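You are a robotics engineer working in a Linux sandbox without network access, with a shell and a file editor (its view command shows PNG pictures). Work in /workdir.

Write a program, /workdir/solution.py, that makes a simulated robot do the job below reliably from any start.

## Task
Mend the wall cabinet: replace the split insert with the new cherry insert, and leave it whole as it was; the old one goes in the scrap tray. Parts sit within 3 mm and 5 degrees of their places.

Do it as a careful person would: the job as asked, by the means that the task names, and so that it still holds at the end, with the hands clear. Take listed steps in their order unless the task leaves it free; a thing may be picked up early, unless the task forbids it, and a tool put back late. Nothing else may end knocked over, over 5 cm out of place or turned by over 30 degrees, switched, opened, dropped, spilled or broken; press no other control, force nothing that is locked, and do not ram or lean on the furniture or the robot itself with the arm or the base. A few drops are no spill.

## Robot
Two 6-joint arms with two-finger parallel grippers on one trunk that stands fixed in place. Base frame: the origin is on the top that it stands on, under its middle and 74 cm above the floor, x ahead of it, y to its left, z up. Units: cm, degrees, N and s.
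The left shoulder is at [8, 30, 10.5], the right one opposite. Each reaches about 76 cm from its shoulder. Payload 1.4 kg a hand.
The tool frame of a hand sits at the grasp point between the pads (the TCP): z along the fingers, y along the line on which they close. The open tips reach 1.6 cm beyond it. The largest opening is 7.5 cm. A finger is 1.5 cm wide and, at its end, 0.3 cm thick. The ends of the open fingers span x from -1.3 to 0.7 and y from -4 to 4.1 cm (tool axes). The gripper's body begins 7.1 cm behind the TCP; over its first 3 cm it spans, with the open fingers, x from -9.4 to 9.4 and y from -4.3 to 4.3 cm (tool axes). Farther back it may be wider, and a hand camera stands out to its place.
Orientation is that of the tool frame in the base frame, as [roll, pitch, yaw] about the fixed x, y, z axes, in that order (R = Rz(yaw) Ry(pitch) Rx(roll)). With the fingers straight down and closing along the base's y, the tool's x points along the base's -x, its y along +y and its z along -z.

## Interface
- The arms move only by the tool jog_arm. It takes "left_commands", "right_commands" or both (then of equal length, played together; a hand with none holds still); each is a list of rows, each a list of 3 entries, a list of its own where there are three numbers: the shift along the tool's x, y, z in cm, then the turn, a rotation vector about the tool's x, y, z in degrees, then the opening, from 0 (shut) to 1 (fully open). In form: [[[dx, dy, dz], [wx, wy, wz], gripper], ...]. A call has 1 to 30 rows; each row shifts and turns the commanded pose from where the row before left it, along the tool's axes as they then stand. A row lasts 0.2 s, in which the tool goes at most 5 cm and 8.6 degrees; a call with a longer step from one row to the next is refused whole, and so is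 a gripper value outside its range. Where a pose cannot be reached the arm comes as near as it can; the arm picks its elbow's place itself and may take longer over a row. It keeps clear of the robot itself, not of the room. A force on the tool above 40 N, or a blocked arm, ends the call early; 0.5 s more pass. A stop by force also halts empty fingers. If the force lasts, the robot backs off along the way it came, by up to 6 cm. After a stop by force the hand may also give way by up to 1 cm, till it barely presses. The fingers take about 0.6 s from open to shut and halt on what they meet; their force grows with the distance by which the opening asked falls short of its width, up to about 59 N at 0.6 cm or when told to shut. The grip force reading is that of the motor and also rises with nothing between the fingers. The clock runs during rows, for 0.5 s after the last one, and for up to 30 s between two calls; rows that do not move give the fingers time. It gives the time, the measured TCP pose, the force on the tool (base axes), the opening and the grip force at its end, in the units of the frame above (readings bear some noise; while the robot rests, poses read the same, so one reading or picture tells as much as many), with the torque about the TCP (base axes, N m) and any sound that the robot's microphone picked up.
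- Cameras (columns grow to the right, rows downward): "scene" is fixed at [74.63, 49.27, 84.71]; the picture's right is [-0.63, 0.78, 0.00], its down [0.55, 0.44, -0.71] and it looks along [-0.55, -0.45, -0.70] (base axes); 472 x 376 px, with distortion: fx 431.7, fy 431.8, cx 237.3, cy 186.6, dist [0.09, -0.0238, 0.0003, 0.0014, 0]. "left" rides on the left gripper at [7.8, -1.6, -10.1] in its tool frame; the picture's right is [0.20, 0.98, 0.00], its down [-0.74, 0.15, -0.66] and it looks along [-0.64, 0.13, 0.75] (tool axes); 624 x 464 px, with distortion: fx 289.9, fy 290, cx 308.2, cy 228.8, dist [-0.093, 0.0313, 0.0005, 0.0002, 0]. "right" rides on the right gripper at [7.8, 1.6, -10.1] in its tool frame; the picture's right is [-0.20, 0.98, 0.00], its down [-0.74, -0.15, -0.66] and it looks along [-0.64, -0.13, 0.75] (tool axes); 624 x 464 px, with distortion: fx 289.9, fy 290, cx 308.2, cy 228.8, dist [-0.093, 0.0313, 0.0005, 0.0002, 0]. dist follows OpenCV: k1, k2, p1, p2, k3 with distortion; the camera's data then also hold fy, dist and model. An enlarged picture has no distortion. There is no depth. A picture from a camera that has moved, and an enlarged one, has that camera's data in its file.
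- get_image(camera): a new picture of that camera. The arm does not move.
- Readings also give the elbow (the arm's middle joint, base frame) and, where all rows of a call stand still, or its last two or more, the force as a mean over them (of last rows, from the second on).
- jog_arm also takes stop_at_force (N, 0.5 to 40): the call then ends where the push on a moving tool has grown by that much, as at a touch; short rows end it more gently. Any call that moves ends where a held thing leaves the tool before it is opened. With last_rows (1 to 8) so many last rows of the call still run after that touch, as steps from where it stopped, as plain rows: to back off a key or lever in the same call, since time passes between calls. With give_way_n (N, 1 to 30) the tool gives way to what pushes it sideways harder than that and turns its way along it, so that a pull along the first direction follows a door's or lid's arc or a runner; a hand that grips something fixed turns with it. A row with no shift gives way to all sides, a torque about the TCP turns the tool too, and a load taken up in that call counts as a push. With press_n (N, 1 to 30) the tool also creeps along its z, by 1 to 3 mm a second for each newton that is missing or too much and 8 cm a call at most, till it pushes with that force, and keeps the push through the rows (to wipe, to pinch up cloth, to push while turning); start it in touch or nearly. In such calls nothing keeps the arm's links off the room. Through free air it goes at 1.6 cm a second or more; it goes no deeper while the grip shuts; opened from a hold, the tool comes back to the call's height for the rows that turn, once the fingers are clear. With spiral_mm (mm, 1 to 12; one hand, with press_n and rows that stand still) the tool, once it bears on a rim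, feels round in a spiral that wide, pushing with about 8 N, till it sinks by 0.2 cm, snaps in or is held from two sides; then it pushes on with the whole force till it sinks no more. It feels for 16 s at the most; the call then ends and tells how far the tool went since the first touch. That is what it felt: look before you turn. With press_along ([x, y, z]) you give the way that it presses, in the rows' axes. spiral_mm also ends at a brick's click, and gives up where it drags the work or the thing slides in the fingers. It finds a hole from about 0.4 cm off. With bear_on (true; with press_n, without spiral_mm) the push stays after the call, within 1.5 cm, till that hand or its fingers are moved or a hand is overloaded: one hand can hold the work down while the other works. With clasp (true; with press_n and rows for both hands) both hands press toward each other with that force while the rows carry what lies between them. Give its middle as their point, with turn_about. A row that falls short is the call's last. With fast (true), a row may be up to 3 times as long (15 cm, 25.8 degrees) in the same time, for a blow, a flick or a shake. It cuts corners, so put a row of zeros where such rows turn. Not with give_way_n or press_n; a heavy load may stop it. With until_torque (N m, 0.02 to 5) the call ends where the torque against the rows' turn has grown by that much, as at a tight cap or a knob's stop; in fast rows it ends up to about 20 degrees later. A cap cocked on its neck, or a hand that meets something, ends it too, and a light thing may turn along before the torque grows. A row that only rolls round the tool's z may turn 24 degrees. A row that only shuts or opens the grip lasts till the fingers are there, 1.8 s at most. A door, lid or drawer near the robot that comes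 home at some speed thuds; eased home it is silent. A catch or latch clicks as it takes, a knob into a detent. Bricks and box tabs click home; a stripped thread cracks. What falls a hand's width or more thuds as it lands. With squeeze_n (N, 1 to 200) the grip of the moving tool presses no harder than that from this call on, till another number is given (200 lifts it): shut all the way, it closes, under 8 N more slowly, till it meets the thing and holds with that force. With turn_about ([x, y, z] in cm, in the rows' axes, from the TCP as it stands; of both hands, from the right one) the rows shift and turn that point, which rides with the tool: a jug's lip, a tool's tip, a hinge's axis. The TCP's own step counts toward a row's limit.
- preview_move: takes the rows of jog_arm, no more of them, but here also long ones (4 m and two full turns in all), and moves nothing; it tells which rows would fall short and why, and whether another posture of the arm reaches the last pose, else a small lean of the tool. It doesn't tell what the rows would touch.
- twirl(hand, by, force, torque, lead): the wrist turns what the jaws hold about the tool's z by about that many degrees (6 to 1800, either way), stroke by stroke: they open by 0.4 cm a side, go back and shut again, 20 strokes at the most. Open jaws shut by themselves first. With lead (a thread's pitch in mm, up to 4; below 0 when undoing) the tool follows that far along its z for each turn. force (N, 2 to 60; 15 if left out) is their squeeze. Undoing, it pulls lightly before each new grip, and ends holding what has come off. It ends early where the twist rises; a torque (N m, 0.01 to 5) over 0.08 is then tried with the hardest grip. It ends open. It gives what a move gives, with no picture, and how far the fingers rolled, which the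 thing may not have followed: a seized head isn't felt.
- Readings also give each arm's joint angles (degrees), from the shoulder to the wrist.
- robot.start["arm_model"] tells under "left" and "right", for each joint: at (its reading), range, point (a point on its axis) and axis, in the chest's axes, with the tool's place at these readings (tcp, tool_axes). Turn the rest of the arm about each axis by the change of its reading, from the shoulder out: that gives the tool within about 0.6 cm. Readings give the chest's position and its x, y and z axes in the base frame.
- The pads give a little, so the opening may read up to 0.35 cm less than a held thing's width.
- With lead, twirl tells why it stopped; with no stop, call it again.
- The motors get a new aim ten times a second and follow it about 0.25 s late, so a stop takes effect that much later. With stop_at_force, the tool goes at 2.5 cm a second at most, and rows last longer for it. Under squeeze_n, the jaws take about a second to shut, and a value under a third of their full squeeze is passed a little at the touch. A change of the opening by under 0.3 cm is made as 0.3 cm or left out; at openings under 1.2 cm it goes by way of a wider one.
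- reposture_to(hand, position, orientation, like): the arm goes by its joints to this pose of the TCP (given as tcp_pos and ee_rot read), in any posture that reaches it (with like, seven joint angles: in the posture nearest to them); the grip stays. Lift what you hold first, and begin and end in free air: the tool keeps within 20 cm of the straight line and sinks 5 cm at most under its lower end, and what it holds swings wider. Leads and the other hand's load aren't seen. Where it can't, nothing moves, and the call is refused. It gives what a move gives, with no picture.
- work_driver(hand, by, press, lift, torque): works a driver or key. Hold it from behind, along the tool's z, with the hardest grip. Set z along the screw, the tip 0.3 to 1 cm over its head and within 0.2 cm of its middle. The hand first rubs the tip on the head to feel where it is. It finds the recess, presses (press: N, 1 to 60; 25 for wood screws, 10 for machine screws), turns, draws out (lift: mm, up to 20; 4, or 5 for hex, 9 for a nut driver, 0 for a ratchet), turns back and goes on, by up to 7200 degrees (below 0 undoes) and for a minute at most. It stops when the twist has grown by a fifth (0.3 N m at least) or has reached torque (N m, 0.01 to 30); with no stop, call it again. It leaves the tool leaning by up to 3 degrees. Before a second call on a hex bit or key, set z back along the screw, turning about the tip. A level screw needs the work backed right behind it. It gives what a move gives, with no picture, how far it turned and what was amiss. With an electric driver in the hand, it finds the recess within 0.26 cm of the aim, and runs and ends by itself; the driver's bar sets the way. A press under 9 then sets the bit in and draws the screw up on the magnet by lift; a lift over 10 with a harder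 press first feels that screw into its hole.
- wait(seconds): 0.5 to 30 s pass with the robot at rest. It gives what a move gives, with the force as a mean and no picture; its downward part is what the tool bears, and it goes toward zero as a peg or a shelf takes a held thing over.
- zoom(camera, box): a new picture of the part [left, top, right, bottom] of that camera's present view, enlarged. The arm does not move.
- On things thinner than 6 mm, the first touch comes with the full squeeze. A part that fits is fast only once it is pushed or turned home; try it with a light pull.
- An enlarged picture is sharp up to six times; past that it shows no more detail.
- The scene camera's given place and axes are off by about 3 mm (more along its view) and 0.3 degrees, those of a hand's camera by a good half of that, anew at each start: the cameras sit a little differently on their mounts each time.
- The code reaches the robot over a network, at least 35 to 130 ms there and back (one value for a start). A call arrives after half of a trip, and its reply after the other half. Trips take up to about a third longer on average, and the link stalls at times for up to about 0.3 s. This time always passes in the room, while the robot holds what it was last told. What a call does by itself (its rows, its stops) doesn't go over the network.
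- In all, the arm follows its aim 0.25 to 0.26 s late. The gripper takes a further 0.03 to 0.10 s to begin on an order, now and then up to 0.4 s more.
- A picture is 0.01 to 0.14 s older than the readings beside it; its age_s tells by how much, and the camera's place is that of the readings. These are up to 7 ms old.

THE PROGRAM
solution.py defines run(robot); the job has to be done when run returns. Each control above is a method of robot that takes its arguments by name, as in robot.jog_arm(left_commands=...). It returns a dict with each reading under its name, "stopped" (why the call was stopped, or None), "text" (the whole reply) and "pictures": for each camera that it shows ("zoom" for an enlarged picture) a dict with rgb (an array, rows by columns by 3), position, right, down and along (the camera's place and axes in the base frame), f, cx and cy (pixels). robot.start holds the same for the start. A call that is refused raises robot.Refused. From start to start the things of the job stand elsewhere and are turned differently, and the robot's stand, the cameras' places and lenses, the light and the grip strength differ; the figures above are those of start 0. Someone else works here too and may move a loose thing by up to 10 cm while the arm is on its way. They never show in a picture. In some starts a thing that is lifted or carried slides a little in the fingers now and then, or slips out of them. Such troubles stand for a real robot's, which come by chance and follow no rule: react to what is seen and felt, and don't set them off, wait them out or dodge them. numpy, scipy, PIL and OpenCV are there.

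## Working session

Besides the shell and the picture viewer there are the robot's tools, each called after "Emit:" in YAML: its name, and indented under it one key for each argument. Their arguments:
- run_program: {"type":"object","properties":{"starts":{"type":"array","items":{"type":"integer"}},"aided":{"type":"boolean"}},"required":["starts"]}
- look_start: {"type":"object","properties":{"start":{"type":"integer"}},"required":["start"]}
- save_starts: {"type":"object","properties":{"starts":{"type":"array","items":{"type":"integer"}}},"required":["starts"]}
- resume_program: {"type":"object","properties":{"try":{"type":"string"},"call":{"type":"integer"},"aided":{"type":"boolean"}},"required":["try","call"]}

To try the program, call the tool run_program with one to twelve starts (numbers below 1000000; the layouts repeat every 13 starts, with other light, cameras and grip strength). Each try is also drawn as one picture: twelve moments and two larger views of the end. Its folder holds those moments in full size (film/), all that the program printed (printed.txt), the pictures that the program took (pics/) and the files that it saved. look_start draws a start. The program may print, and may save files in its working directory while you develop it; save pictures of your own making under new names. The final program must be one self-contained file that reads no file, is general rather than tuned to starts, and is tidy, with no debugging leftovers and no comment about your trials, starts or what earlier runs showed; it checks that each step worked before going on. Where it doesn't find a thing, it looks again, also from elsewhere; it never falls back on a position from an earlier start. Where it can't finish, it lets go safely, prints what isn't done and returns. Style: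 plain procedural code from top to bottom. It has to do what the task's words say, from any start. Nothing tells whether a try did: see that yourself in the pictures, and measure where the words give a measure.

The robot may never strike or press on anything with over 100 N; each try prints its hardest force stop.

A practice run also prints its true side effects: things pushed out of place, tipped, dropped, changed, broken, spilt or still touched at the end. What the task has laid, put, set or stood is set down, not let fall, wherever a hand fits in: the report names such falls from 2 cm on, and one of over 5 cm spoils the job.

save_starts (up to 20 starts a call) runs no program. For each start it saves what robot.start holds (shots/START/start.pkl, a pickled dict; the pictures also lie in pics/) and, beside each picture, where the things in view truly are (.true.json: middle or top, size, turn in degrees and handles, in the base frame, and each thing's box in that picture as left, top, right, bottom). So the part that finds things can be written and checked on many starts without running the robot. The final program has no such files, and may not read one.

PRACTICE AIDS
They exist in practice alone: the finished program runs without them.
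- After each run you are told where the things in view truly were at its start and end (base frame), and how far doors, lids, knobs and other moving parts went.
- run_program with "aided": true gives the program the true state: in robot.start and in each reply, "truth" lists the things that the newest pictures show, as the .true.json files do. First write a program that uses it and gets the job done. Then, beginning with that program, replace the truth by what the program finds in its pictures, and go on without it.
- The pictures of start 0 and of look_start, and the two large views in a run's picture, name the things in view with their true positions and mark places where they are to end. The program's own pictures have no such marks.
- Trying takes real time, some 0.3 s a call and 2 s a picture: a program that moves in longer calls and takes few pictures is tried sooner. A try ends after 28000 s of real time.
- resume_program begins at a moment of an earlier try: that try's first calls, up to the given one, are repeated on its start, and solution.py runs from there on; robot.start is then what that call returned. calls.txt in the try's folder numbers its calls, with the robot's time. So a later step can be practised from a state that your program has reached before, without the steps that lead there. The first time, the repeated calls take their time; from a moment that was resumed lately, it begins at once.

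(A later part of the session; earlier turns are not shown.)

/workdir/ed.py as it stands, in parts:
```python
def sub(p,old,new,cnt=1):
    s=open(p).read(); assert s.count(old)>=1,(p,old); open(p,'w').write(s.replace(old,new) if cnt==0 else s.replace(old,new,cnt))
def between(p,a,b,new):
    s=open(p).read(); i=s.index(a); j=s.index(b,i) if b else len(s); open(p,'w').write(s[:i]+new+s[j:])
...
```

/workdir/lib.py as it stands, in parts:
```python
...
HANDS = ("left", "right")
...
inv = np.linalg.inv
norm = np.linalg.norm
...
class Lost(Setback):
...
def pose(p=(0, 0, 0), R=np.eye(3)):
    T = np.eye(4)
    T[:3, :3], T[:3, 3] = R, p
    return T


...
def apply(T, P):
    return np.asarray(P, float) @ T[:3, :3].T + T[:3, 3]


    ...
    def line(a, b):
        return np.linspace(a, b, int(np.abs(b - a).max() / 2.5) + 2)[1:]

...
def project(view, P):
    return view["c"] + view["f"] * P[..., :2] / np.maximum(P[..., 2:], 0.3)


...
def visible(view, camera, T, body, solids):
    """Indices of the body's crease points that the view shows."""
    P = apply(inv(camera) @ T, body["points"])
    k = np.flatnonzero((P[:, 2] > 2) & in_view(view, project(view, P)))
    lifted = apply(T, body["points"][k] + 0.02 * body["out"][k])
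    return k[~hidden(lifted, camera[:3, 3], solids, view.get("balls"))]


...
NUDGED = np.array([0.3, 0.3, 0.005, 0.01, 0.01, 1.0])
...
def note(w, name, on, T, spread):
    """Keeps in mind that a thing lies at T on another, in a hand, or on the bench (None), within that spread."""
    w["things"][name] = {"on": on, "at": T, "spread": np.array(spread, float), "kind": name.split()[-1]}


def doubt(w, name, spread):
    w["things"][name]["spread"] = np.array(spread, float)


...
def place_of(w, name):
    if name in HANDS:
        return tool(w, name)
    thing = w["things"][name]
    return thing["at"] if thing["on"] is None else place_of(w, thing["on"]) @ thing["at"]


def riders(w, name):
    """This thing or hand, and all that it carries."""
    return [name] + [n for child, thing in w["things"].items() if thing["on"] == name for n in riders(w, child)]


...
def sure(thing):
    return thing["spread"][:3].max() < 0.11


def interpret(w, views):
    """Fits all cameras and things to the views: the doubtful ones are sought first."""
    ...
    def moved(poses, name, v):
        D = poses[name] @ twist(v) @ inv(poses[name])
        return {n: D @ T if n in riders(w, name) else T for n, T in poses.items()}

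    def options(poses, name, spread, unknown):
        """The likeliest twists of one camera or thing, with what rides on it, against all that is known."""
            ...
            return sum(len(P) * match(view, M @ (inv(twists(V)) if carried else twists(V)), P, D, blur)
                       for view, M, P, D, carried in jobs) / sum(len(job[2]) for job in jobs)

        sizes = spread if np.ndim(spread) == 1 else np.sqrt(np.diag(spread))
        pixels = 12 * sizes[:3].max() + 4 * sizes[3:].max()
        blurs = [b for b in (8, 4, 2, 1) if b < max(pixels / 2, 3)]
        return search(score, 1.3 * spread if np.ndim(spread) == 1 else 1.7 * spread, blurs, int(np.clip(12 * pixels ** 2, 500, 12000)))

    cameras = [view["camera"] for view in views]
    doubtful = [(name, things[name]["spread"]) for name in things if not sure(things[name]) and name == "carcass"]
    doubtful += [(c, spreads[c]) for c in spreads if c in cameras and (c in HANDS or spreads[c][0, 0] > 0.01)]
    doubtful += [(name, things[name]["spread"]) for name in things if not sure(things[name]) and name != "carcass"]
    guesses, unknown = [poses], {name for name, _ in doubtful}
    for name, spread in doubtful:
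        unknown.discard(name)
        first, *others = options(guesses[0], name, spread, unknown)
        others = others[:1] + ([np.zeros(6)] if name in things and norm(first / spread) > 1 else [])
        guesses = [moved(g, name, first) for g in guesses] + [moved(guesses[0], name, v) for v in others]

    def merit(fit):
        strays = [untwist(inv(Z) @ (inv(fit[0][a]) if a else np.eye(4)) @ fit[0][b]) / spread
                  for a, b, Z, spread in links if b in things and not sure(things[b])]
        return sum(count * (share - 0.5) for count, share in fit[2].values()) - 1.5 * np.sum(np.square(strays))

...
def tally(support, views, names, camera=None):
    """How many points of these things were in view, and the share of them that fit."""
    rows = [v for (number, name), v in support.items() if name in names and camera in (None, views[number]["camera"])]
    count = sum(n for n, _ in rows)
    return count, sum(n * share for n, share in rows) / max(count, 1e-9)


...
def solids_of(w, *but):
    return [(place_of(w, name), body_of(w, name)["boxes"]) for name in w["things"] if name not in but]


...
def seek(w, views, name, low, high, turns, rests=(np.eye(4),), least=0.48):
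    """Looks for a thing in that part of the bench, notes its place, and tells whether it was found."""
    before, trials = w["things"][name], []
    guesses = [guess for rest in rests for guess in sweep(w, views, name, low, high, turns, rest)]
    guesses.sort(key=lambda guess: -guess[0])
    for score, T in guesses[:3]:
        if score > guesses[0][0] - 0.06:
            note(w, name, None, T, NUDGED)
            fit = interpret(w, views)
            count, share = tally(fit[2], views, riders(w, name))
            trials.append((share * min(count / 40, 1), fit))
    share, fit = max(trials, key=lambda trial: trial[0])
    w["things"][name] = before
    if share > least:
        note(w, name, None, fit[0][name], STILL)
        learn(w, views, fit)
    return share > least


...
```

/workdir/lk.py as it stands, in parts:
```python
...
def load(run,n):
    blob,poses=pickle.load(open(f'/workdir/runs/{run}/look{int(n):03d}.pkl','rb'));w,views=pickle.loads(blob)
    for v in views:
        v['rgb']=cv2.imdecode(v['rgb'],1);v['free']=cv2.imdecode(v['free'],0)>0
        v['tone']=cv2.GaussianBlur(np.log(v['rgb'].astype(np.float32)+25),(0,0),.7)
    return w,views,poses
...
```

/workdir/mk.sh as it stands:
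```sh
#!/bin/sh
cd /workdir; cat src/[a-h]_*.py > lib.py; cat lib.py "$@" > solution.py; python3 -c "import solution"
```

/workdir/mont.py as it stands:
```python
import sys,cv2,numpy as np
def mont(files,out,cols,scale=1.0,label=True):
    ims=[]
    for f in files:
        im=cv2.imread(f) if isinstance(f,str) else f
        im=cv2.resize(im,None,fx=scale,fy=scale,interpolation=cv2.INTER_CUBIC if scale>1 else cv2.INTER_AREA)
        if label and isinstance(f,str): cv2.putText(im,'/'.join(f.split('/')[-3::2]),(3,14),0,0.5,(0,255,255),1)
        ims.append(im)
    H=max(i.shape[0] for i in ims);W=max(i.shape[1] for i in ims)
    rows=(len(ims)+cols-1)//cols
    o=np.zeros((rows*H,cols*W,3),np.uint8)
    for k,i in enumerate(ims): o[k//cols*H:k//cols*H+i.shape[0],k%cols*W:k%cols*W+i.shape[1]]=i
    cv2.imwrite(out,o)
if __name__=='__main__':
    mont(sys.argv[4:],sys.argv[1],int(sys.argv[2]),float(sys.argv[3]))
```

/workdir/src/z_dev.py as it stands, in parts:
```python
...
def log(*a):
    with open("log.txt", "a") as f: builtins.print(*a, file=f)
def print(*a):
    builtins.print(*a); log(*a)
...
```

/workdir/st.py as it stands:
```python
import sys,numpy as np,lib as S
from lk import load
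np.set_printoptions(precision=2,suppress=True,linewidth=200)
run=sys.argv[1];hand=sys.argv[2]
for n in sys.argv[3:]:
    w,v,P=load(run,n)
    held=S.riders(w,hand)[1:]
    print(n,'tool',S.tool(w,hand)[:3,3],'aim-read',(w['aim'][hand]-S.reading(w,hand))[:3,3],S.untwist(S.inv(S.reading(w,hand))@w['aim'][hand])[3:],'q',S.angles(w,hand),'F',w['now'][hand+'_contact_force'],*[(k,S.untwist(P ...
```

```bash
cd /workdir && grep -n "" runs/021_start227/log.txt | sed -n '/step 3/,$p' | cut -c1-210 | head -60
```

```text
45:== step 3 call 93 t 234.4 MB 292
46:   plan_grip ('left insert', array([0., 0., 5.]), 36, array([42., 19.]))
47:   plan_grip ('left insert', array([0., 0., 5.]), 36, array([42., 19.]))
48:   tray_stand [ -2.9   -0.4    1.3   10.18  34.36 -10.18]
49:   plan_grip ('left insert', array([0., 0., 5.]), 33, array([38., 15., 11., 11.]))
50: L018 t264 c103 0.1s L881/0.71(0.4,0.3) R1181/0.62(0.2,0.6) S951/0.74 | car1243/0.70 boa156/0.67 rai72/0.62 lin176/0.67 rin109/0.81 rac444/0.68 tra121/0.37 nin97/0.65
51: L019 t278 c113 0.1s L766/0.69(0.1,0.1) R1326/0.63(0.1,0.1) S1157/0.79 | car1555/0.72 boa117/0.51 rai43/0.43 lin288/0.67 rin104/0.87 rac295/0.66 tra121/0.35 nin68/0.67
52:   hold left insert [-0.46 -0.05 -0.27 -0.31  0.35  0.73] gap 0.33
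53:   tray_stand [ -2.9    0.     1.3   10.18  34.36 -10.18]
54: L020 t296 c118 0.0s L546/0.70(0.3,0.2) S827/0.52 | lin142/0.41 rac661/0.66 tra391/0.50 nin179/0.69
55: L021 t296 c118 0.0s L540/0.70(0.1,0.1) S824/0.53 | lin132/0.46 rac659/0.66 tra394/0.51 nin179/0.69
56:   hold left insert [-0.15  0.46  0.34 -2.89  0.07 -0.03] gap 0.35
57: L022 t296 c120 0.0s L521/0.74(0.1,0.1) S708/0.61 | car25/0.83 lin118/0.45 rac554/0.67 tra339/0.68 nin191/0.69
58:   tray_stand [-2.9  -0.4   0.5   2.44 34.94 -7.75]
59:Trying again: the left insert has not come down into the tray.
60:   tray_stand [-2.9  -0.4   0.5   2.44 34.94 -7.75]
61: L023 t310 c128 0.0s L552/0.70(0.1,0.1) S858/0.55 | lin142/0.48 rac673/0.64 tra396/0.57 nin198/0.68
62:   hold left insert [-0.02  0.07  0.13 -0.41 -0.19 -0.16] gap 0.35
63: L024 t310 c130 0.0s L522/0.72(0.0,0.1) S713/0.61 | car25/0.88 lin125/0.46 rac546/0.68 tra335/0.67 nin202/0.66
64:   tray_stand [-2.9  -0.4   0.5   2.44 34.94 -7.75]
65:Trying again: the left insert has not come down into the tray.
66:   tray_stand [-2.9  -0.4   0.5   2.44 34.94 -7.75]
67: L025 t325 c139 0.0s L548/0.72(0.1,0.1) S848/0.57 | lin141/0.48 rac658/0.66 tra399/0.60 nin197/0.68
68:   hold left insert [0.01 0.03 0.02 0.23 0.03 0.01] gap 0.35
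69: L026 t325 c141 0.0s L537/0.72(0.0,0.1) S712/0.62 | car25/0.87 lin125/0.47 rac554/0.68 tra341/0.66 nin203/0.69
70:   tray_stand [-2.9  -0.4   0.5   2.44 34.94 -7.75]
71:Trying again: the left insert has not come down into the tray.
72:   tray_stand [-2.9  -0.4   0.5   2.44 34.94 -7.75]
73: L027 t339 c149 0.0s L563/0.68(0.1,0.1) S841/0.55 | lin143/0.49 rac667/0.68 tra400/0.47 nin193/0.68
74:   hold left insert [ 0.   -0.15 -0.09 -0.48  0.07 -0.25] gap 0.35
75:   sweep [(1.21, 21.6, 36.7, 86.7), (1.1, 27.3, 36.8, 92.1), (0.99, 20.3, 36.8, 85.9)]
76:   seek ('tray', np.False_, array([21.32, 37.06, -0.  ,  0.  ,  0.  , 89.75]))
77: L028 t339 c152 0.0s L554/0.68(0.0,0.1) S711/0.58 | car25/0.87 lin125/0.46 rac569/0.68 tra342/0.54 nin203/0.67
78:   tray_stand [-2.9  -0.4   0.5   2.44 34.94 -7.75]
79:Trying again: the left insert has not come down into the tray.
80:   tray_stand [-2.9  -0.4   0.5   2.44 34.94 -7.75]
81: L029 t358 c160 0.0s L563/0.67(0.1,0.0) S858/0.54 | lin144/0.47 rac674/0.67 tra404/0.47 nin198/0.68
82:   hold left insert [ 0.   -0.02 -0.06  0.22  0.03 -0.09] gap 0.35
83: L030 t358 c162 0.0s L553/0.72(0.0,0.1) S719/0.59 | car25/0.87 lin127/0.47 rac554/0.69 tra361/0.62 nin203/0.66
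84:   tray_stand [-2.9  -0.4   0.5   2.44 34.94 -7.75]
85:Trying again: the left insert has not come down into the tray.
86:   tray_stand [-2.9  -0.4   0.5   2.44 34.94 -7.75]
87: L031 t372 c170 0.0s L567/0.73(0.0,0.1) S851/0.57 | lin140/0.47 rac673/0.68 tra408/0.61 nin196/0.68
88:   hold left insert [ 0.02  0.1  -0.05  0.76  0.08  0.3 ] gap 0.35
89: L032 t372 c172 0.0s L554/0.73(0.0,0.1) S714/0.59 | car25/0.86 lin124/0.43 rac571/0.68 tra345/0.64 nin202/0.69
90:   tray_stand [-2.9  -0.4   0.5   2.44 34.94 -7.75]
91:Trying again: the left insert has not come down into the tray.
92:   tray_stand [-2.9  -0.4   0.5   2.44 34.94 -7.75]
93: L033 t388 c182 0.0s L556/0.72(0.0,0.1) S857/0.58 | lin140/0.47 rac671/0.69 tra402/0.57 nin199/0.67
94:   hold left insert [ 0.    0.13 -0.02  0.38 -0.09  0.15] gap 0.35
95: L034 t388 c184 0.0s L553/0.72(0.0,0.1) S714/0.59 | car25/0.86 lin125/0.45 rac572/0.68 tra342/0.63 nin202/0.67
96:   tray_stand [-2.9  -0.4   0.5   2.44 34.94 -7.75]
97:Trying again: the left insert has not come down into the tray.
98:FAILED lay the split insert in the tray bda: lay_in_tray(w, hand, name))
99:    ~~~~~~~~~^^^^^^^^^^^^^^^^^^^^^^^^^^^^^^^^^^^^^^^^^^^^^^^^^^^^^^^^^^^^^^^^^^^^
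100:  File "solution.py", line 1558, in move_part
101:    raise Trouble("the %s could not be brought to its place" % name)
102:<run_path>.Trouble: the left insert could not be brought to its place
103:
104:== step end call 186 t 396.8 MB 292
```

```bash
cd /workdir && python3 st.py 021_start227 left 19 20 22 23 24 34; python3 lk.py -o 021_start227 21 22
```

```text
19 tool [20.2  -0.32 25.34] aim-read [ 0.09 -0.13  0.17] [ 0.13 -0.22 -0.01] q [ 61.5  -0.4  78.4  70.   83.  -11.2] F [0.4, 1.6, -1.6] ('left insert', array([19.74, -0.41, 20.09, -0.75,  0.2 , 14.89]))
20 tool [22.46 37.42  9.77] aim-read [-0.04 -0.09 -0.11] [ 0.46 -0.54 -0.23] q [-46.4  -3.7 121.7  77.6  50.7 -51.9] F [1.1, -0.9, -0.4] ('left insert', array([ 21.  ,  33.98,   5.77, -19.84,  33.69,  76.66]))
22 tool [22.27 37.27  9.81] aim-read [-0.04 -0.09 -0.11] [ 0.46 -0.54 -0.23] q [-46.4  -3.7 121.7  77.6  50.7 -51.9] F [1.1, -0.9, -0.4] ('left insert', array([ 20.58,  34.26,   6.27, -20.93,  32.54,  77.28]))
23 tool [22.87 37.22  8.52] aim-read [-0.04  0.1   0.13] [-0.38 -0.13  0.32] q [-47.9  -5.2 126.4  71.2  47.1 -51. ] F [0.3, 0.9, -2.5] ('left insert', array([ 21.52,  34.18,   5.01, -25.16,  28.52,  78.96]))
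24 tool [22.85 37.24  8.51] aim-read [-0.04  0.1   0.13] [-0.38 -0.13  0.32] q [-47.9  -5.2 126.4  71.2  47.1 -51. ] F [0.3, 0.9, -2.5] ('left insert', array([ 21.52,  34.19,   5.02, -25.23,  28.47,  79.  ]))
34 tool [23.16 36.96  8.62] aim-read [ 0.07 -0.03  0.12] [ 0.1  -0.09 -0.23] q [-46.3  -5.7 126.3  70.7  47.4 -50.6] F [0.4, -0.4, -0.8] ('left insert', array([ 21.67,  33.86,   4.96, -23.91,  28.68,  77.35]))
```

View /workdir/v/m.png

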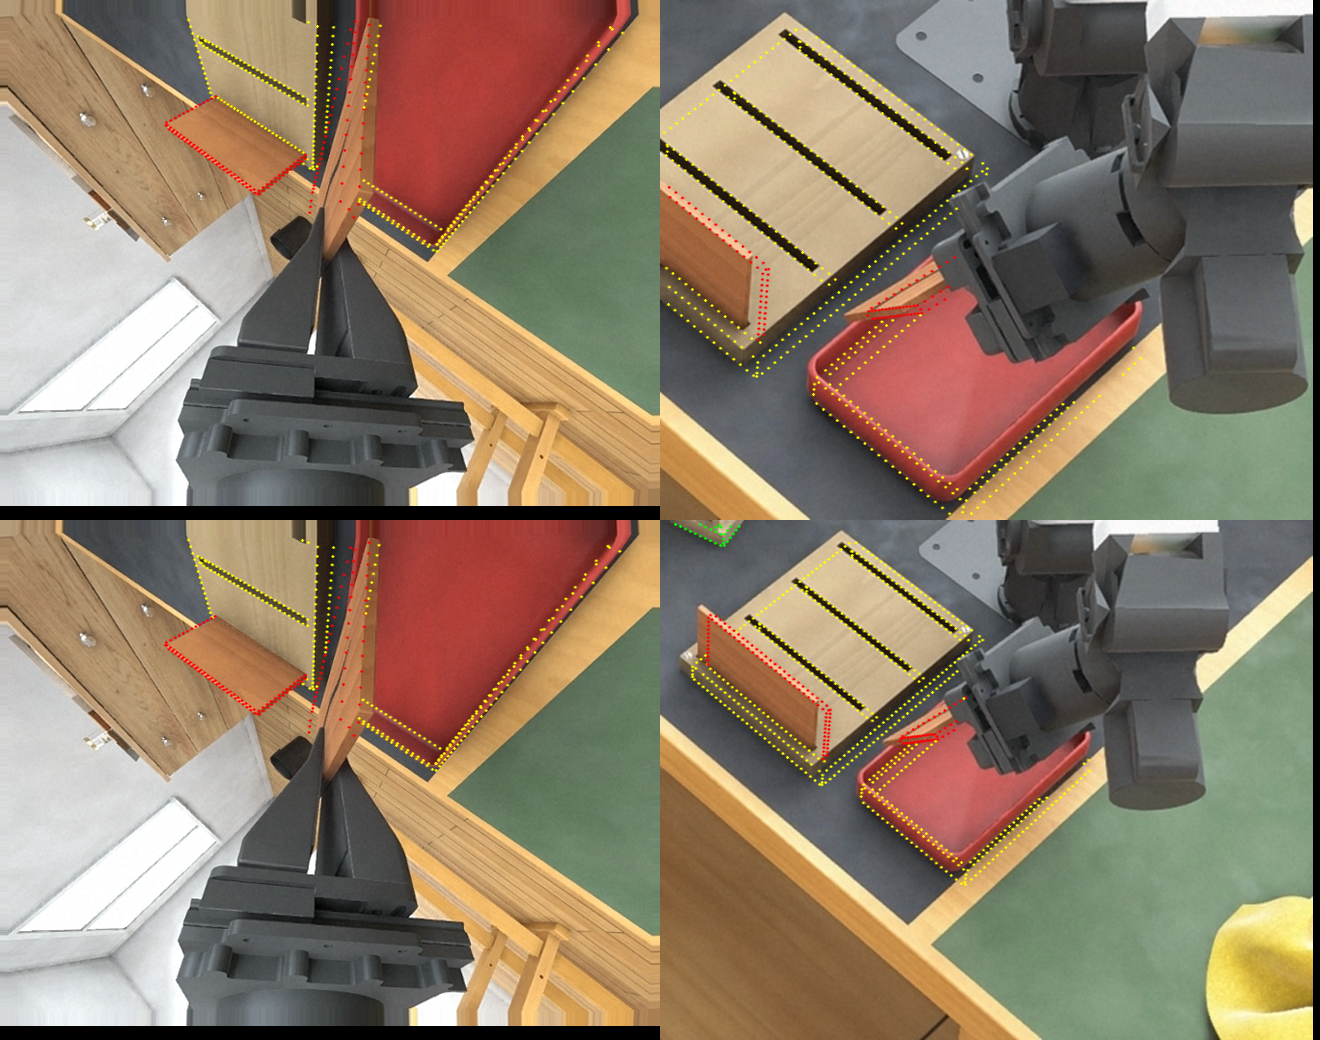

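View /workdir/runs/021_start227/film.png

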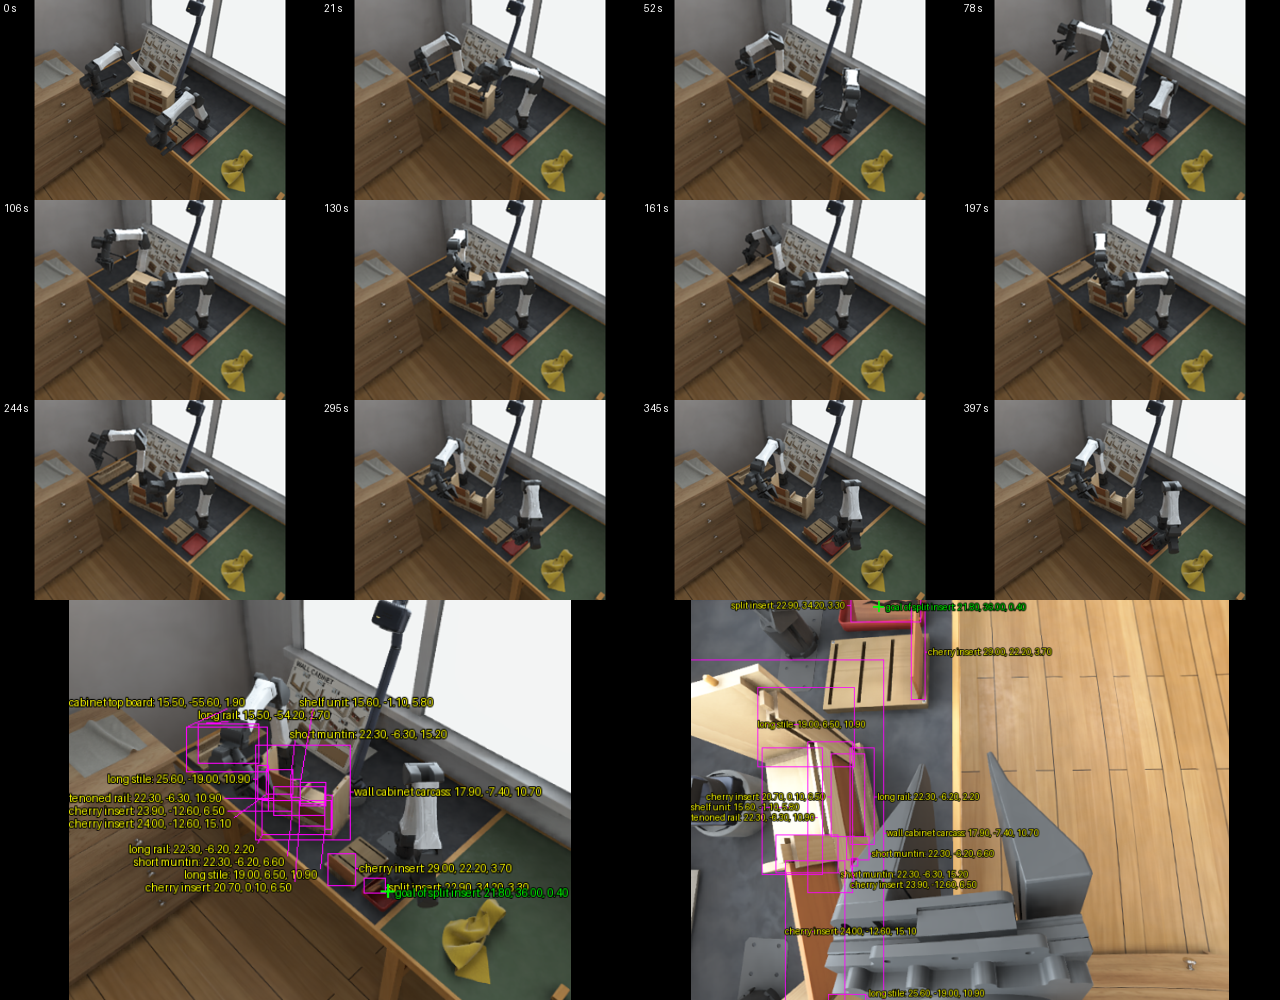

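```bash
cd /workdir && head -45 runs/021_start227/log.txt | cut -c1-200; python3 lk.py -o 021_start227 5 7
```

```text
== step 0 call 0 t 0.0 MB 93
   sweep [(0.94, 17.1, -8.0, 14.6), (0.74, 17.1, -8.1, 19.8), (0.67, 18.5, -7.5, 5.2)]
 L001 t0 c2 0.0s S1096/0.75 | car467/0.77 boa410/0.68 rai64/0.93
   seek ('carcass', np.True_, array([17.24, -7.89,  0.  , -0.  ,  0.  , 14.27]))
 L002 t23 c9 0.0s L1153/0.79(0.8,1.5) R693/0.80(1.1,2.5) S1005/0.77 | car1373/0.83 boa889/0.66 rai130/0.95
   crack_depths ('left insert', array([0.86, 0.58, 0.73]))
   crack_depths ('right insert', array([0.09, 0.06]))
 L003 t35 c14 0.0s L980/0.83(0.5,0.6) R727/0.80(0.1,0.1) S1078/0.76 | car1325/0.83 boa1021/0.74 rai80/0.90
   crack_depths ('left insert', array([0.48, 0.7 ]))
   crack_depths ('right insert', array([0.07]))
 L004 t60 c21 0.0s L0/0.00(0.0,0.0) R131/0.89(0.5,0.4) S369/0.74 | car310/0.81 boa124/0.71 rai17/0.91
   sweep [(1.19, 21.0, 23.1, 0.4), (1.09, 26.0, 23.1, 0.4), (1.02, 21.0, 22.5, -6.8)]
 L005 t60 c21 0.0s L443/0.83(0.2,0.4) R131/0.89(0.0,0.0) S493/0.71 | car310/0.80 boa124/0.71 rai17/0.90 rac567/0.78
   seek ('rack', np.True_, array([20.95, 23.35,  0.  , -0.  ,  0.  ,  0.09]))
   sweep [(1.08, 21.1, 37.2, -88.5), (1.06, 21.2, 37.2, 89.2), (1.0, 21.2, 37.1, -83.2)]
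 L006 t60 c21 0.0s L589/0.83(0.1,0.2) R131/0.89(0.0,0.0) S582/0.68 | car310/0.80 boa124/0.70 rai17/0.90 rac567/0.78 tra234/0.74
   seek ('tray', np.True_, array([21.1 , 37.41, -0.  ,  0.  ,  0.  , 89.87]))
 L007 t78 c24 0.0s L656/0.66(0.6,0.9) S760/0.60 | car396/0.60 rac608/0.66 tra389/0.58
 L008 t78 c24 0.0s L699/0.68(0.1,0.2) S770/0.60 | car401/0.59 rac537/0.69 tra392/0.57 nin114/0.73
   find_new_insert [ 7.49  0.01  0.3  -0.01 -0.04 -0.17]
== step 1 call 24 t 78.4 MB 233
   plan_grip ('board', array([4.6, 0. , 2.8]), 48, array([20.,  8.]))
   bare_place [ 15. -56.   0.   0.   0. -90.]
   plan_grip ('board', array([4.6, 0. , 2.8]), 48, array([20.,  8.]))
   plan_grip ('board', array([4.6, 0. , 2.8]), 48, array([20.,  8., 26., 26.]))
 L009 t117 c36 0.0s L1000/0.80(0.1,0.4) R260/0.68(0.4,0.4) S805/0.79 | car925/0.80 boa556/0.77 rai66/0.93 rac155/0.74 tra38/0.32 nin70/0.60
 L010 t130 c47 0.0s L1107/0.77(0.0,0.1) R105/0.90(0.0,0.2) S703/0.83 | car1022/0.78 boa412/0.83 rai213/0.76
   hold board [ 0.05 -0.05 -0.02  0.09 -0.29 -0.07] gap 1.18
   no route at keep 3.0
   no route at keep 2.5
 L011 t163 c54 0.0s R108/0.68(0.2,0.3) S600/0.86 | car154/0.85 boa409/0.81 rai96/0.85
   hold board [-0.08  0.07 -0.16 -0.19  0.24  0.22] gap 1.18
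   release ('board', 'c59')
 L012 t173 c61 0.0s R169/0.81(0.3,0.5) S699/0.88 | car200/0.88 boa499/0.87 rai100/0.84
== step 2 call 61 t 172.8 MB 292
   plan_grip ('rail', array([0.  , 2.5 , 1.85]), 36, array([23.,  9., 25., 33.]))
 L013 t191 c69 0.1s L986/0.83(0.0,0.1) R769/0.61(0.2,0.4) S937/0.82 | car1358/0.76 boa215/0.92 rai332/0.81 rac232/0.67 tra98/0.55 nin78/0.55
 L014 t202 c78 0.1s L1047/0.80(0.0,0.1) R606/0.74(0.1,0.2) S911/0.85 | car1447/0.77 boa193/0.92 rai245/0.79 lin85/0.81 rin95/0.74
   hold rail [ 0.08  0.04  0.1   0.25 -0.28 -0.05] gap 1.18
 L015 t221 c83 0.0s R244/0.71(0.1,0.2) S724/0.86 | car141/0.85 boa470/0.91 rai267/0.68 rin36/0.78
   hold rail [-0.02  0.41 -0.17  3.02 -0.7   0.18] gap 1.18
 L016 t221 c85 0.0s R245/0.71(0.0,0.1) S760/0.87 | car215/0.87 boa423/0.90 rai234/0.66 rin50/0.87
   release ('rail', 'c91')
 L017 t234 c93 0.0s R260/0.85(0.0,0.1) S754/0.90 | car208/0.88 boa448/0.92 rai225/0.84 rin50/0.88
== step 3 call 93 t 234.4 MB 292
```

View /workdir/v/m.png

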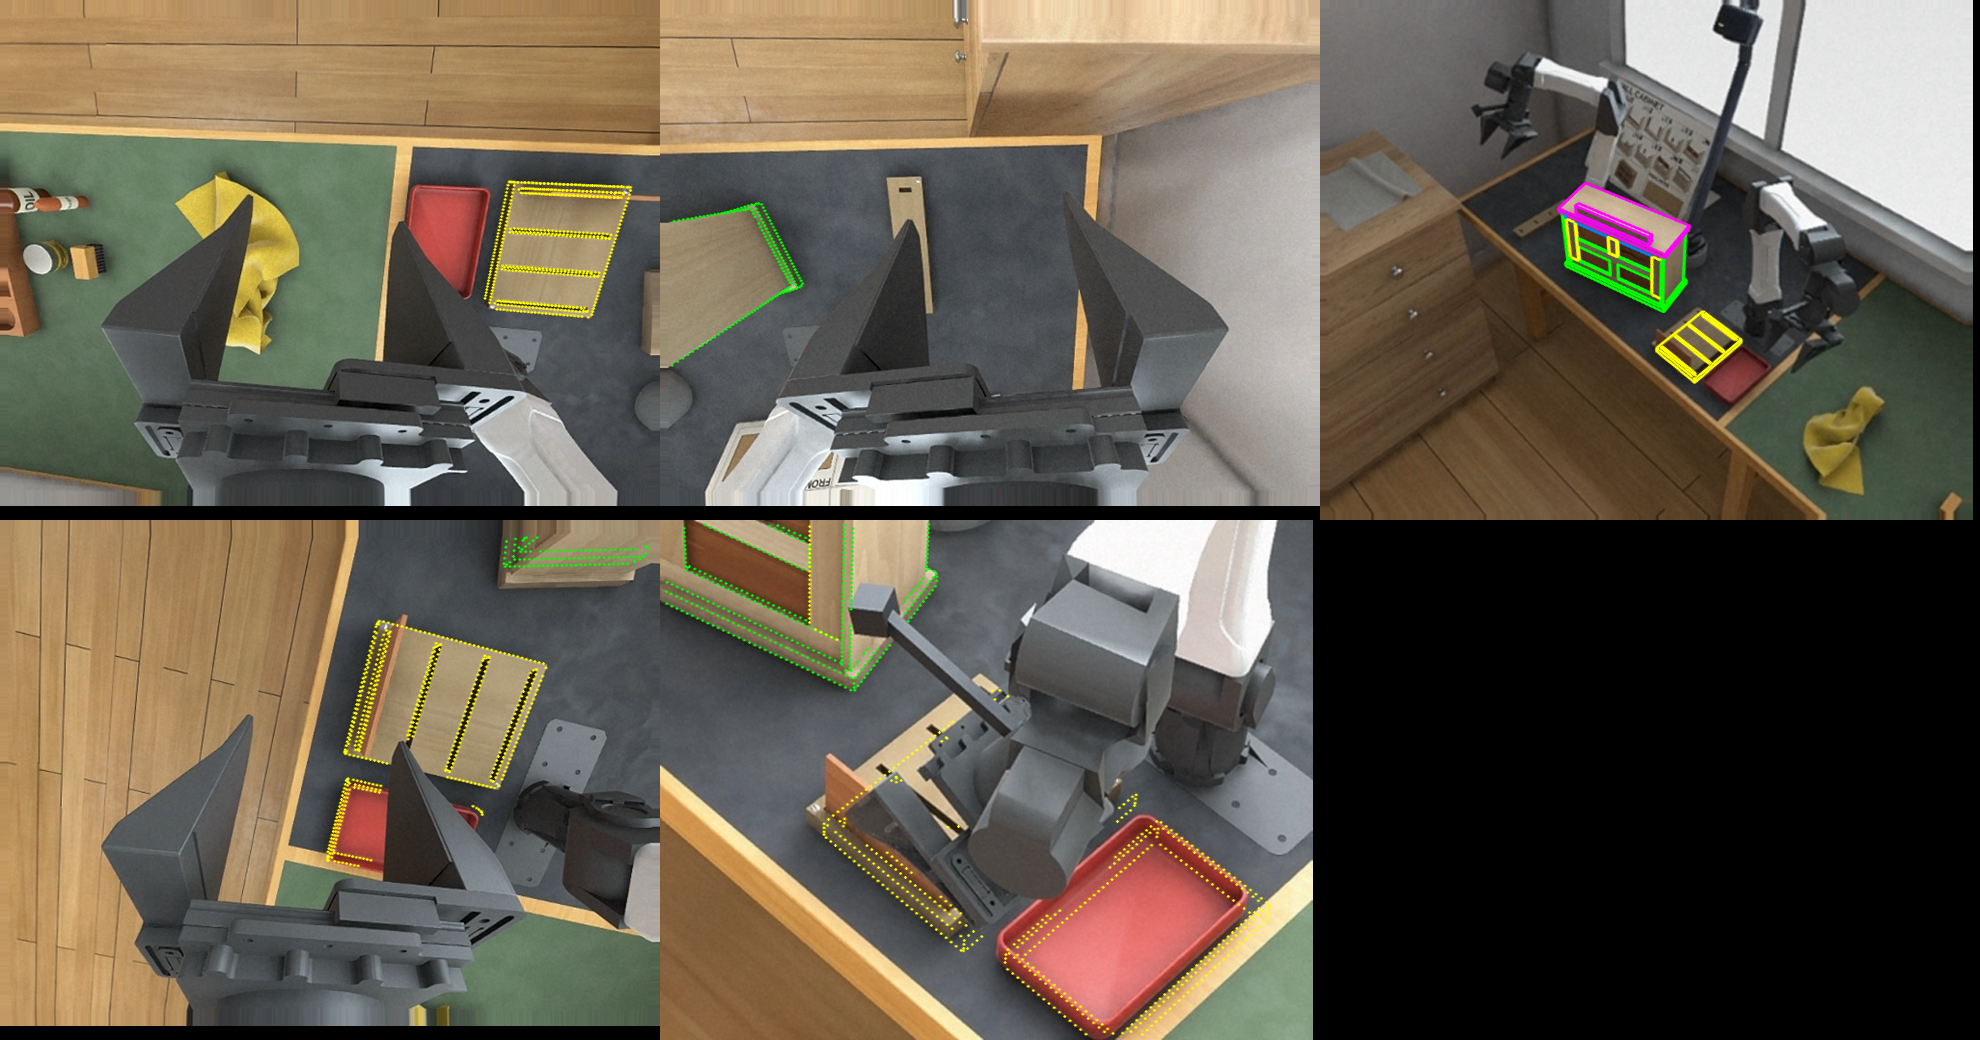

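```bash
cd /workdir && cp -r src src_ctx4 && cat ed.py lk.py t_hold.py t_world.py
```

```text
def sub(p,old,new,cnt=1):
    s=open(p).read(); assert s.count(old)>=1,(p,old); open(p,'w').write(s.replace(old,new) if cnt==0 else s.replace(old,new,cnt))
def between(p,a,b,new):
    s=open(p).read(); i=s.index(a); j=s.index(b,i) if b else len(s); open(p,'w').write(s[:i]+new+s[j:])
A,B,C,D,E,F,G,Z=['src/'+n for n in('a_base.py','b_motion.py','c_vision.py','d_world.py','e_find.py','f_hand.py','g_job.py','z_dev.py')]
"""lk.py run look... [-o] : montage of a look's views (with -o: overlay)"""
import sys,pickle,cv2,numpy as np,lib as S,dbg
from mont import mont
def load(run,n):
    blob,poses=pickle.load(open(f'/workdir/runs/{run}/look{int(n):03d}.pkl','rb'));w,views=pickle.loads(blob)
    for v in views:
        v['rgb']=cv2.imdecode(v['rgb'],1);v['free']=cv2.imdecode(v['free'],0)>0
        v['tone']=cv2.GaussianBlur(np.log(v['rgb'].astype(np.float32)+25),(0,0),.7)
    return w,views,poses
def over(w,v,poses,scale):
    im=cv2.resize(v['rgb'][:,:,::-1],None,fx=scale,fy=scale,interpolation=cv2.INTER_CUBIC)
    bodies={n:S.SHAPES[t['kind']] for n,t in w['things'].items()};solids=[(poses[n],b['boxes']) for n,b in bodies.items()];cam=poses[v['camera']]
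    for n,b in bodies.items():
        c={'carcass':(0,255,0),'board':(255,0,255),'rail':(255,128,0),'insert':(0,0,255)}.get(w['things'][n]['kind'],(0,255,255))
        k=S.visible(v,cam,poses[n],b,solids)
        for u in (S.project(v,S.apply(S.inv(cam)@poses[n],b['points'][k]))+.5)*scale-.5: cv2.circle(im,tuple((u*16).astype(int)),12,c,-1,cv2.LINE_AA,4)
    return im
if __name__=='__main__':
    a=[x for x in sys.argv[1:] if x[0]!='-'];ims=[];run=a[0]
    for n in a[1:]:
        if '_' in n: run=n;continue
        n,_,sel=n.partition(':');w,views,poses=load(run,n)
        for i,v in enumerate(views):
            if sel and str(i) not in sel: continue
            s=min(660/v['rgb'].shape[1],520/v['rgb'].shape[0])
            ims.append(over(w,v,poses,s) if '-o' in sys.argv else cv2.resize(v['rgb'][:,:,::-1],None,fx=s,fy=s,interpolation=cv2.INTER_CUBIC))
    mont(ims,'/workdir/v/m.png',min(3,len(ims)) if len(ims)!=4 else 2)
import sys,glob,time,numpy as np,lib as S
from lk import load
np.set_printoptions(precision=2,suppress=True,linewidth=200)
for run in sys.argv[1:]:
  for f in sorted(glob.glob(f'runs/{run}/look*.pkl')):
    n=int(f[-7:-4]);w,views,poses=load(run,n)
    held=[k for k,t in w['things'].items() if t['on'] in S.HANDS and not S.sure(t)]
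    if not held: continue
    k=held[0];h=w['things'][k]['on'];A=w['things'][k]['at']
    old=S.untwist(S.inv(A)@w['mount'][h]@S.inv(poses[h])@poses[k])
    t=time.time();P,C,sup,_=S.interpret(w,views)
    new=S.untwist(S.inv(A)@w['mount'][h]@S.inv(P[h])@P[k])
    print(run,n,k,old,new if S.norm((new-old)[:3])>.1 else 'same','%d/%.2f'%S.tally(sup,views,[k]),'%.1fs'%(time.time()-t))
import sys,pickle,json,time,numpy as np,lib as S
np.set_printoptions(precision=2,suppress=True,linewidth=200)
class R: pass
def world(n):
    r=R();r.start=pickle.load(open(f'shots/{n}/start.pkl','rb'));r.get_image=lambda camera:{'pictures':r.start['pictures']}
    w=S.begin(r)
    th=[t for c in('scene','left') for t in json.load(open(f'shots/{n}/pics/000_{c}.true.json'))['things']]
    t=[t for t in th if 'carcass' in t['name']][0]
    S.note(w,'carcass',None,S.flat(*t['centre'][:2],t['yaw']-90),S.STILL)
    for k in S.SEATS: S.note(w,k,'carcass',S.SEATS[k],S.SEATED)
    x,y=(29,22.2) if n%13 in(0,2,6,12) else (29,27.2) if n%13 in(1,3,10) else (34,27.2)
    S.note(w,'rack',None,S.flat(x-7.5,y,0),S.STILL);S.note(w,'new insert','rack',S.pose((7.5,0,.3)),S.SEATED)
    S.note(w,'tray',None,S.flat(x-7.3,y+14.3,90),S.STILL)
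    return w
```

```bash
cd /workdir && python3 - <<'E'
from ed import *
between(D,'    cameras = [view["camera"] for view in views]\n','    def merit(fit):','''    def anchored(camera):
        """Whether the camera's place can be told while the loose things are still in doubt."""
        solids, sought = solids_of(w), [n for name in loose for n in riders(w, name)]
        shown = [len(visible(view, poses[camera], poses[n], bodies[n], solids))
                 for view in views if view["camera"] == camera for n in things if n not in sought]
        return camera == "scene" or len(riders(w, camera)) > 1 or sum(shown) > 80

    cameras = [c for c in spreads if any(view["camera"] == c for view in views) and (c in HANDS or spreads[c][0, 0] > 0.01)]
    loose = [name for name in things if not sure(things[name]) and name != "carcass"]
    early = [camera for camera in cameras if anchored(camera)]
    order = ["carcass"][sure(things["carcass"]):] + early + loose + [camera for camera in cameras if camera not in early]
    guesses = [poses]
    for k, name in enumerate(order):
        spread = things[name]["spread"] if name in things else spreads[name]
        first, *others = options(guesses[0], name, spread, order[k + 1:])
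        others = others[:1] + ([np.zeros(6)] if name in things and norm(first / spread) > 1 else [])
        guesses = [moved(g, name, first) for g in guesses] + [moved(guesses[0], name, v) for v in others]

''')
sub(D,'return thing["spread"][:3].max() < 0.11','return bool(thing["spread"][:3].max() < 0.11)')
sub(D,'SLID = ','SIGHTED = np.array([0.8, 0.8, 0.005, 0.01, 0.01, 2.0])\nSLID = ')
sub(E,'            note(w, name, None, T, NUDGED)\n            fit = interpret','            note(w, name, None, T, SIGHTED)\n            fit = interpret')
E
./mk.sh && cat > t_seek.py <<'E'
import sys,glob,time,re,numpy as np,lib as S
from lk import load
np.set_printoptions(precision=2,suppress=True,linewidth=200)
for run in sys.argv[1:]:
    L=open(f'runs/{run}/log.txt').read().split('\n')
    k=[i for i,l in enumerate(L) if "seek ('rack', np.True_" in l]
    if not k: continue
    n=int(L[k[0]-1].split()[0][1:])
    w,views,poses=load(run,n);t=time.time()
    S.note(w,'rack',None,S.pose(),S.NUDGED)
    ok=S.seek(w,views,'rack',(2,-60),(45,60),np.arange(-90,90,6))
    a=S.place_of(w,'rack');f=w['fit']['rack']
    S.note(w,'tray',None,S.pose(),S.NUDGED)
    ok2=S.seek(w,views,'tray',(2,-60),(45,60),np.arange(-90,90,6))
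    sup=S.interpret(w,views)[2]
    print(run,ok,ok2,'old',poses['rack'][:2,3],'new',a[:2,3],S.place_of(w,'tray')[:2,3],[(n,c,'%d/%.2f'%S.tally(sup,views,[n],c)) for n in('rack','tray') for c in('left','scene')],'%.0fs'%(time.time()-t))
E
python3 t_seek.py $(cd runs; ls -d 021_* 018_start20[0-9])
```

```text
018_start200 True True old [26.18 28.52] new [26.18 28.54] [26.62 42.75] [('rack', 'left', '424/0.69'), ('rack', 'scene', '108/0.84'), ('tray', 'left', '225/0.68'), ('tray', 'scene', '83/0.76')] 20s
018_start201 True True old [22.2  21.51] new [21.66 21.64] [21.79 35.76] [('rack', 'left', '442/0.87'), ('rack', 'scene', '187/0.77'), ('tray', 'left', '159/0.85'), ('tray', 'scene', '131/0.54')] 19s
018_start202 True True old [26.94 27.51] new [26.94 27.53] [27.46 41.58] [('rack', 'left', '403/0.61'), ('rack', 'scene', '100/0.81'), ('tray', 'left', '206/0.77'), ('tray', 'scene', '89/0.84')] 19s
018_start203 True True old [26.09 27.03] new [26.1  27.02] [26.2  41.39] [('rack', 'left', '467/0.79'), ('rack', 'scene', '80/0.77'), ('tray', 'left', '216/0.84'), ('tray', 'scene', '91/0.87')] 18s
018_start204 True True old [25.96 25.9 ] new [25.96 25.88] [26.19 40.66] [('rack', 'left', '437/0.59'), ('rack', 'scene', '159/0.76'), ('tray', 'left', '213/0.74'), ('tray', 'scene', '115/0.75')] 18s
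018_start205 True True old [21.46 26.81] new [21.44 26.5 ] [21.46 41.06] [('rack', 'left', '454/0.57'), ('rack', 'scene', '171/0.85'), ('tray', 'left', '184/0.73'), ('tray', 'scene', '101/0.73')] 17s
018_start206 True True old [26.54 27.43] new [26.54 27.17] [27.03 41.61] [('rack', 'left', '446/0.56'), ('rack', 'scene', '133/0.79'), ('tray', 'left', '222/0.66'), ('tray', 'scene', '85/0.85')] 17s
018_start207 True True old [21.33 22.6 ] new [21.39 23.05] [21.57 37.12] [('rack', 'left', '452/0.83'), ('rack', 'scene', '108/0.72'), ('tray', 'left', '173/0.90'), ('tray', 'scene', '105/0.67')] 18s
018_start208 True True old [21.96 22.45] new [21.96 22.22] [22.13 36.91] [('rack', 'left', '462/0.64'), ('rack', 'scene', '169/0.79'), ('tray', 'left', '213/0.57'), ('tray', 'scene', '97/0.77')] 19s
021_start221 True True old [21.46 22.53] new [21.47 22.49] [21.69 36.85] [('rack', 'left', '447/0.68'), ('rack', 'scene', '176/0.81'), ('tray', 'left', '159/0.82'), ('tray', 'scene', '98/0.70')] 19s
021_start223 True True old [21.65 22.53] new [21.63 22.53] [21.66 36.85] [('rack', 'left', '434/0.52'), ('rack', 'scene', '78/0.68'), ('tray', 'left', '169/0.60'), ('tray', 'scene', '97/0.60')] 20s
021_start227 True True old [20.95 23.35] new [21.14 21.96] [21.33 36.11] [('rack', 'left', '406/0.75'), ('rack', 'scene', '123/0.69'), ('tray', 'left', '145/0.91'), ('tray', 'scene', '88/0.84')] 18s
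021_start228 True True old [26.51 26.92] new [26.51 26.9 ] [26.73 41.48] [('rack', 'left', '417/0.57'), ('rack', 'scene', '81/0.69'), ('tray', 'left', '206/0.75'), ('tray', 'scene', '78/0.83')] 16s
021_start229 True True old [26.56 26.87] new [26.59 26.71] [26.8 41.3] [('rack', 'left', '431/0.74'), ('rack', 'scene', '116/0.77'), ('tray', 'left', '198/0.91'), ('tray', 'scene', '109/0.70')] 18s
021_start233 True True old [20.92 22.37] new [20.92 22.35] [20.9  36.44] [('rack', 'left', '457/0.79'), ('rack', 'scene', '99/0.66'), ('tray', 'left', '166/0.78'), ('tray', 'scene', '101/0.59')] 18s
```

```bash
cd /workdir && cat > t_top.py <<'E'
import sys,cv2,numpy as np,lib as S
from lk import load
from mont import mont
ims=[]
for a in sys.argv[1:]:
    run,n,k,z=a.split(':');w,views,poses=load(run,n);v=views[int(k)];cam=poses[v['camera']]
    X,Y=np.meshgrid(np.arange(40,-8,-.1),np.arange(70,-70,-.1),indexing='ij')
    P=S.apply(S.inv(cam),np.stack([X,Y,0*X+float(z)],-1));uv=S.project(v,P).astype(np.float32)
    im=cv2.remap(v['rgb'][:,:,::-1],uv[...,0],uv[...,1],cv2.INTER_LINEAR)
    for x in range(0,41,10): cv2.line(im,(0,(40-x)*10),(1400,(40-x)*10),(0,255,0),1);cv2.putText(im,str(x),(2,(40-x)*10+12),0,.45,(0,255,0))
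    for y in range(-60,61,10): cv2.line(im,((70-y)*10,0),((70-y)*10,480),(0,255,0),1);cv2.putText(im,str(y),((70-y)*10+2,474),0,.45,(0,255,0))
    ims.append(im)
cv2.imwrite('v/m.png',np.vstack(ims))
E
python3 t_top.py 021_start227:4:1:0.8 021_start221:12:0:0.8 
```

```text
(no output)
```

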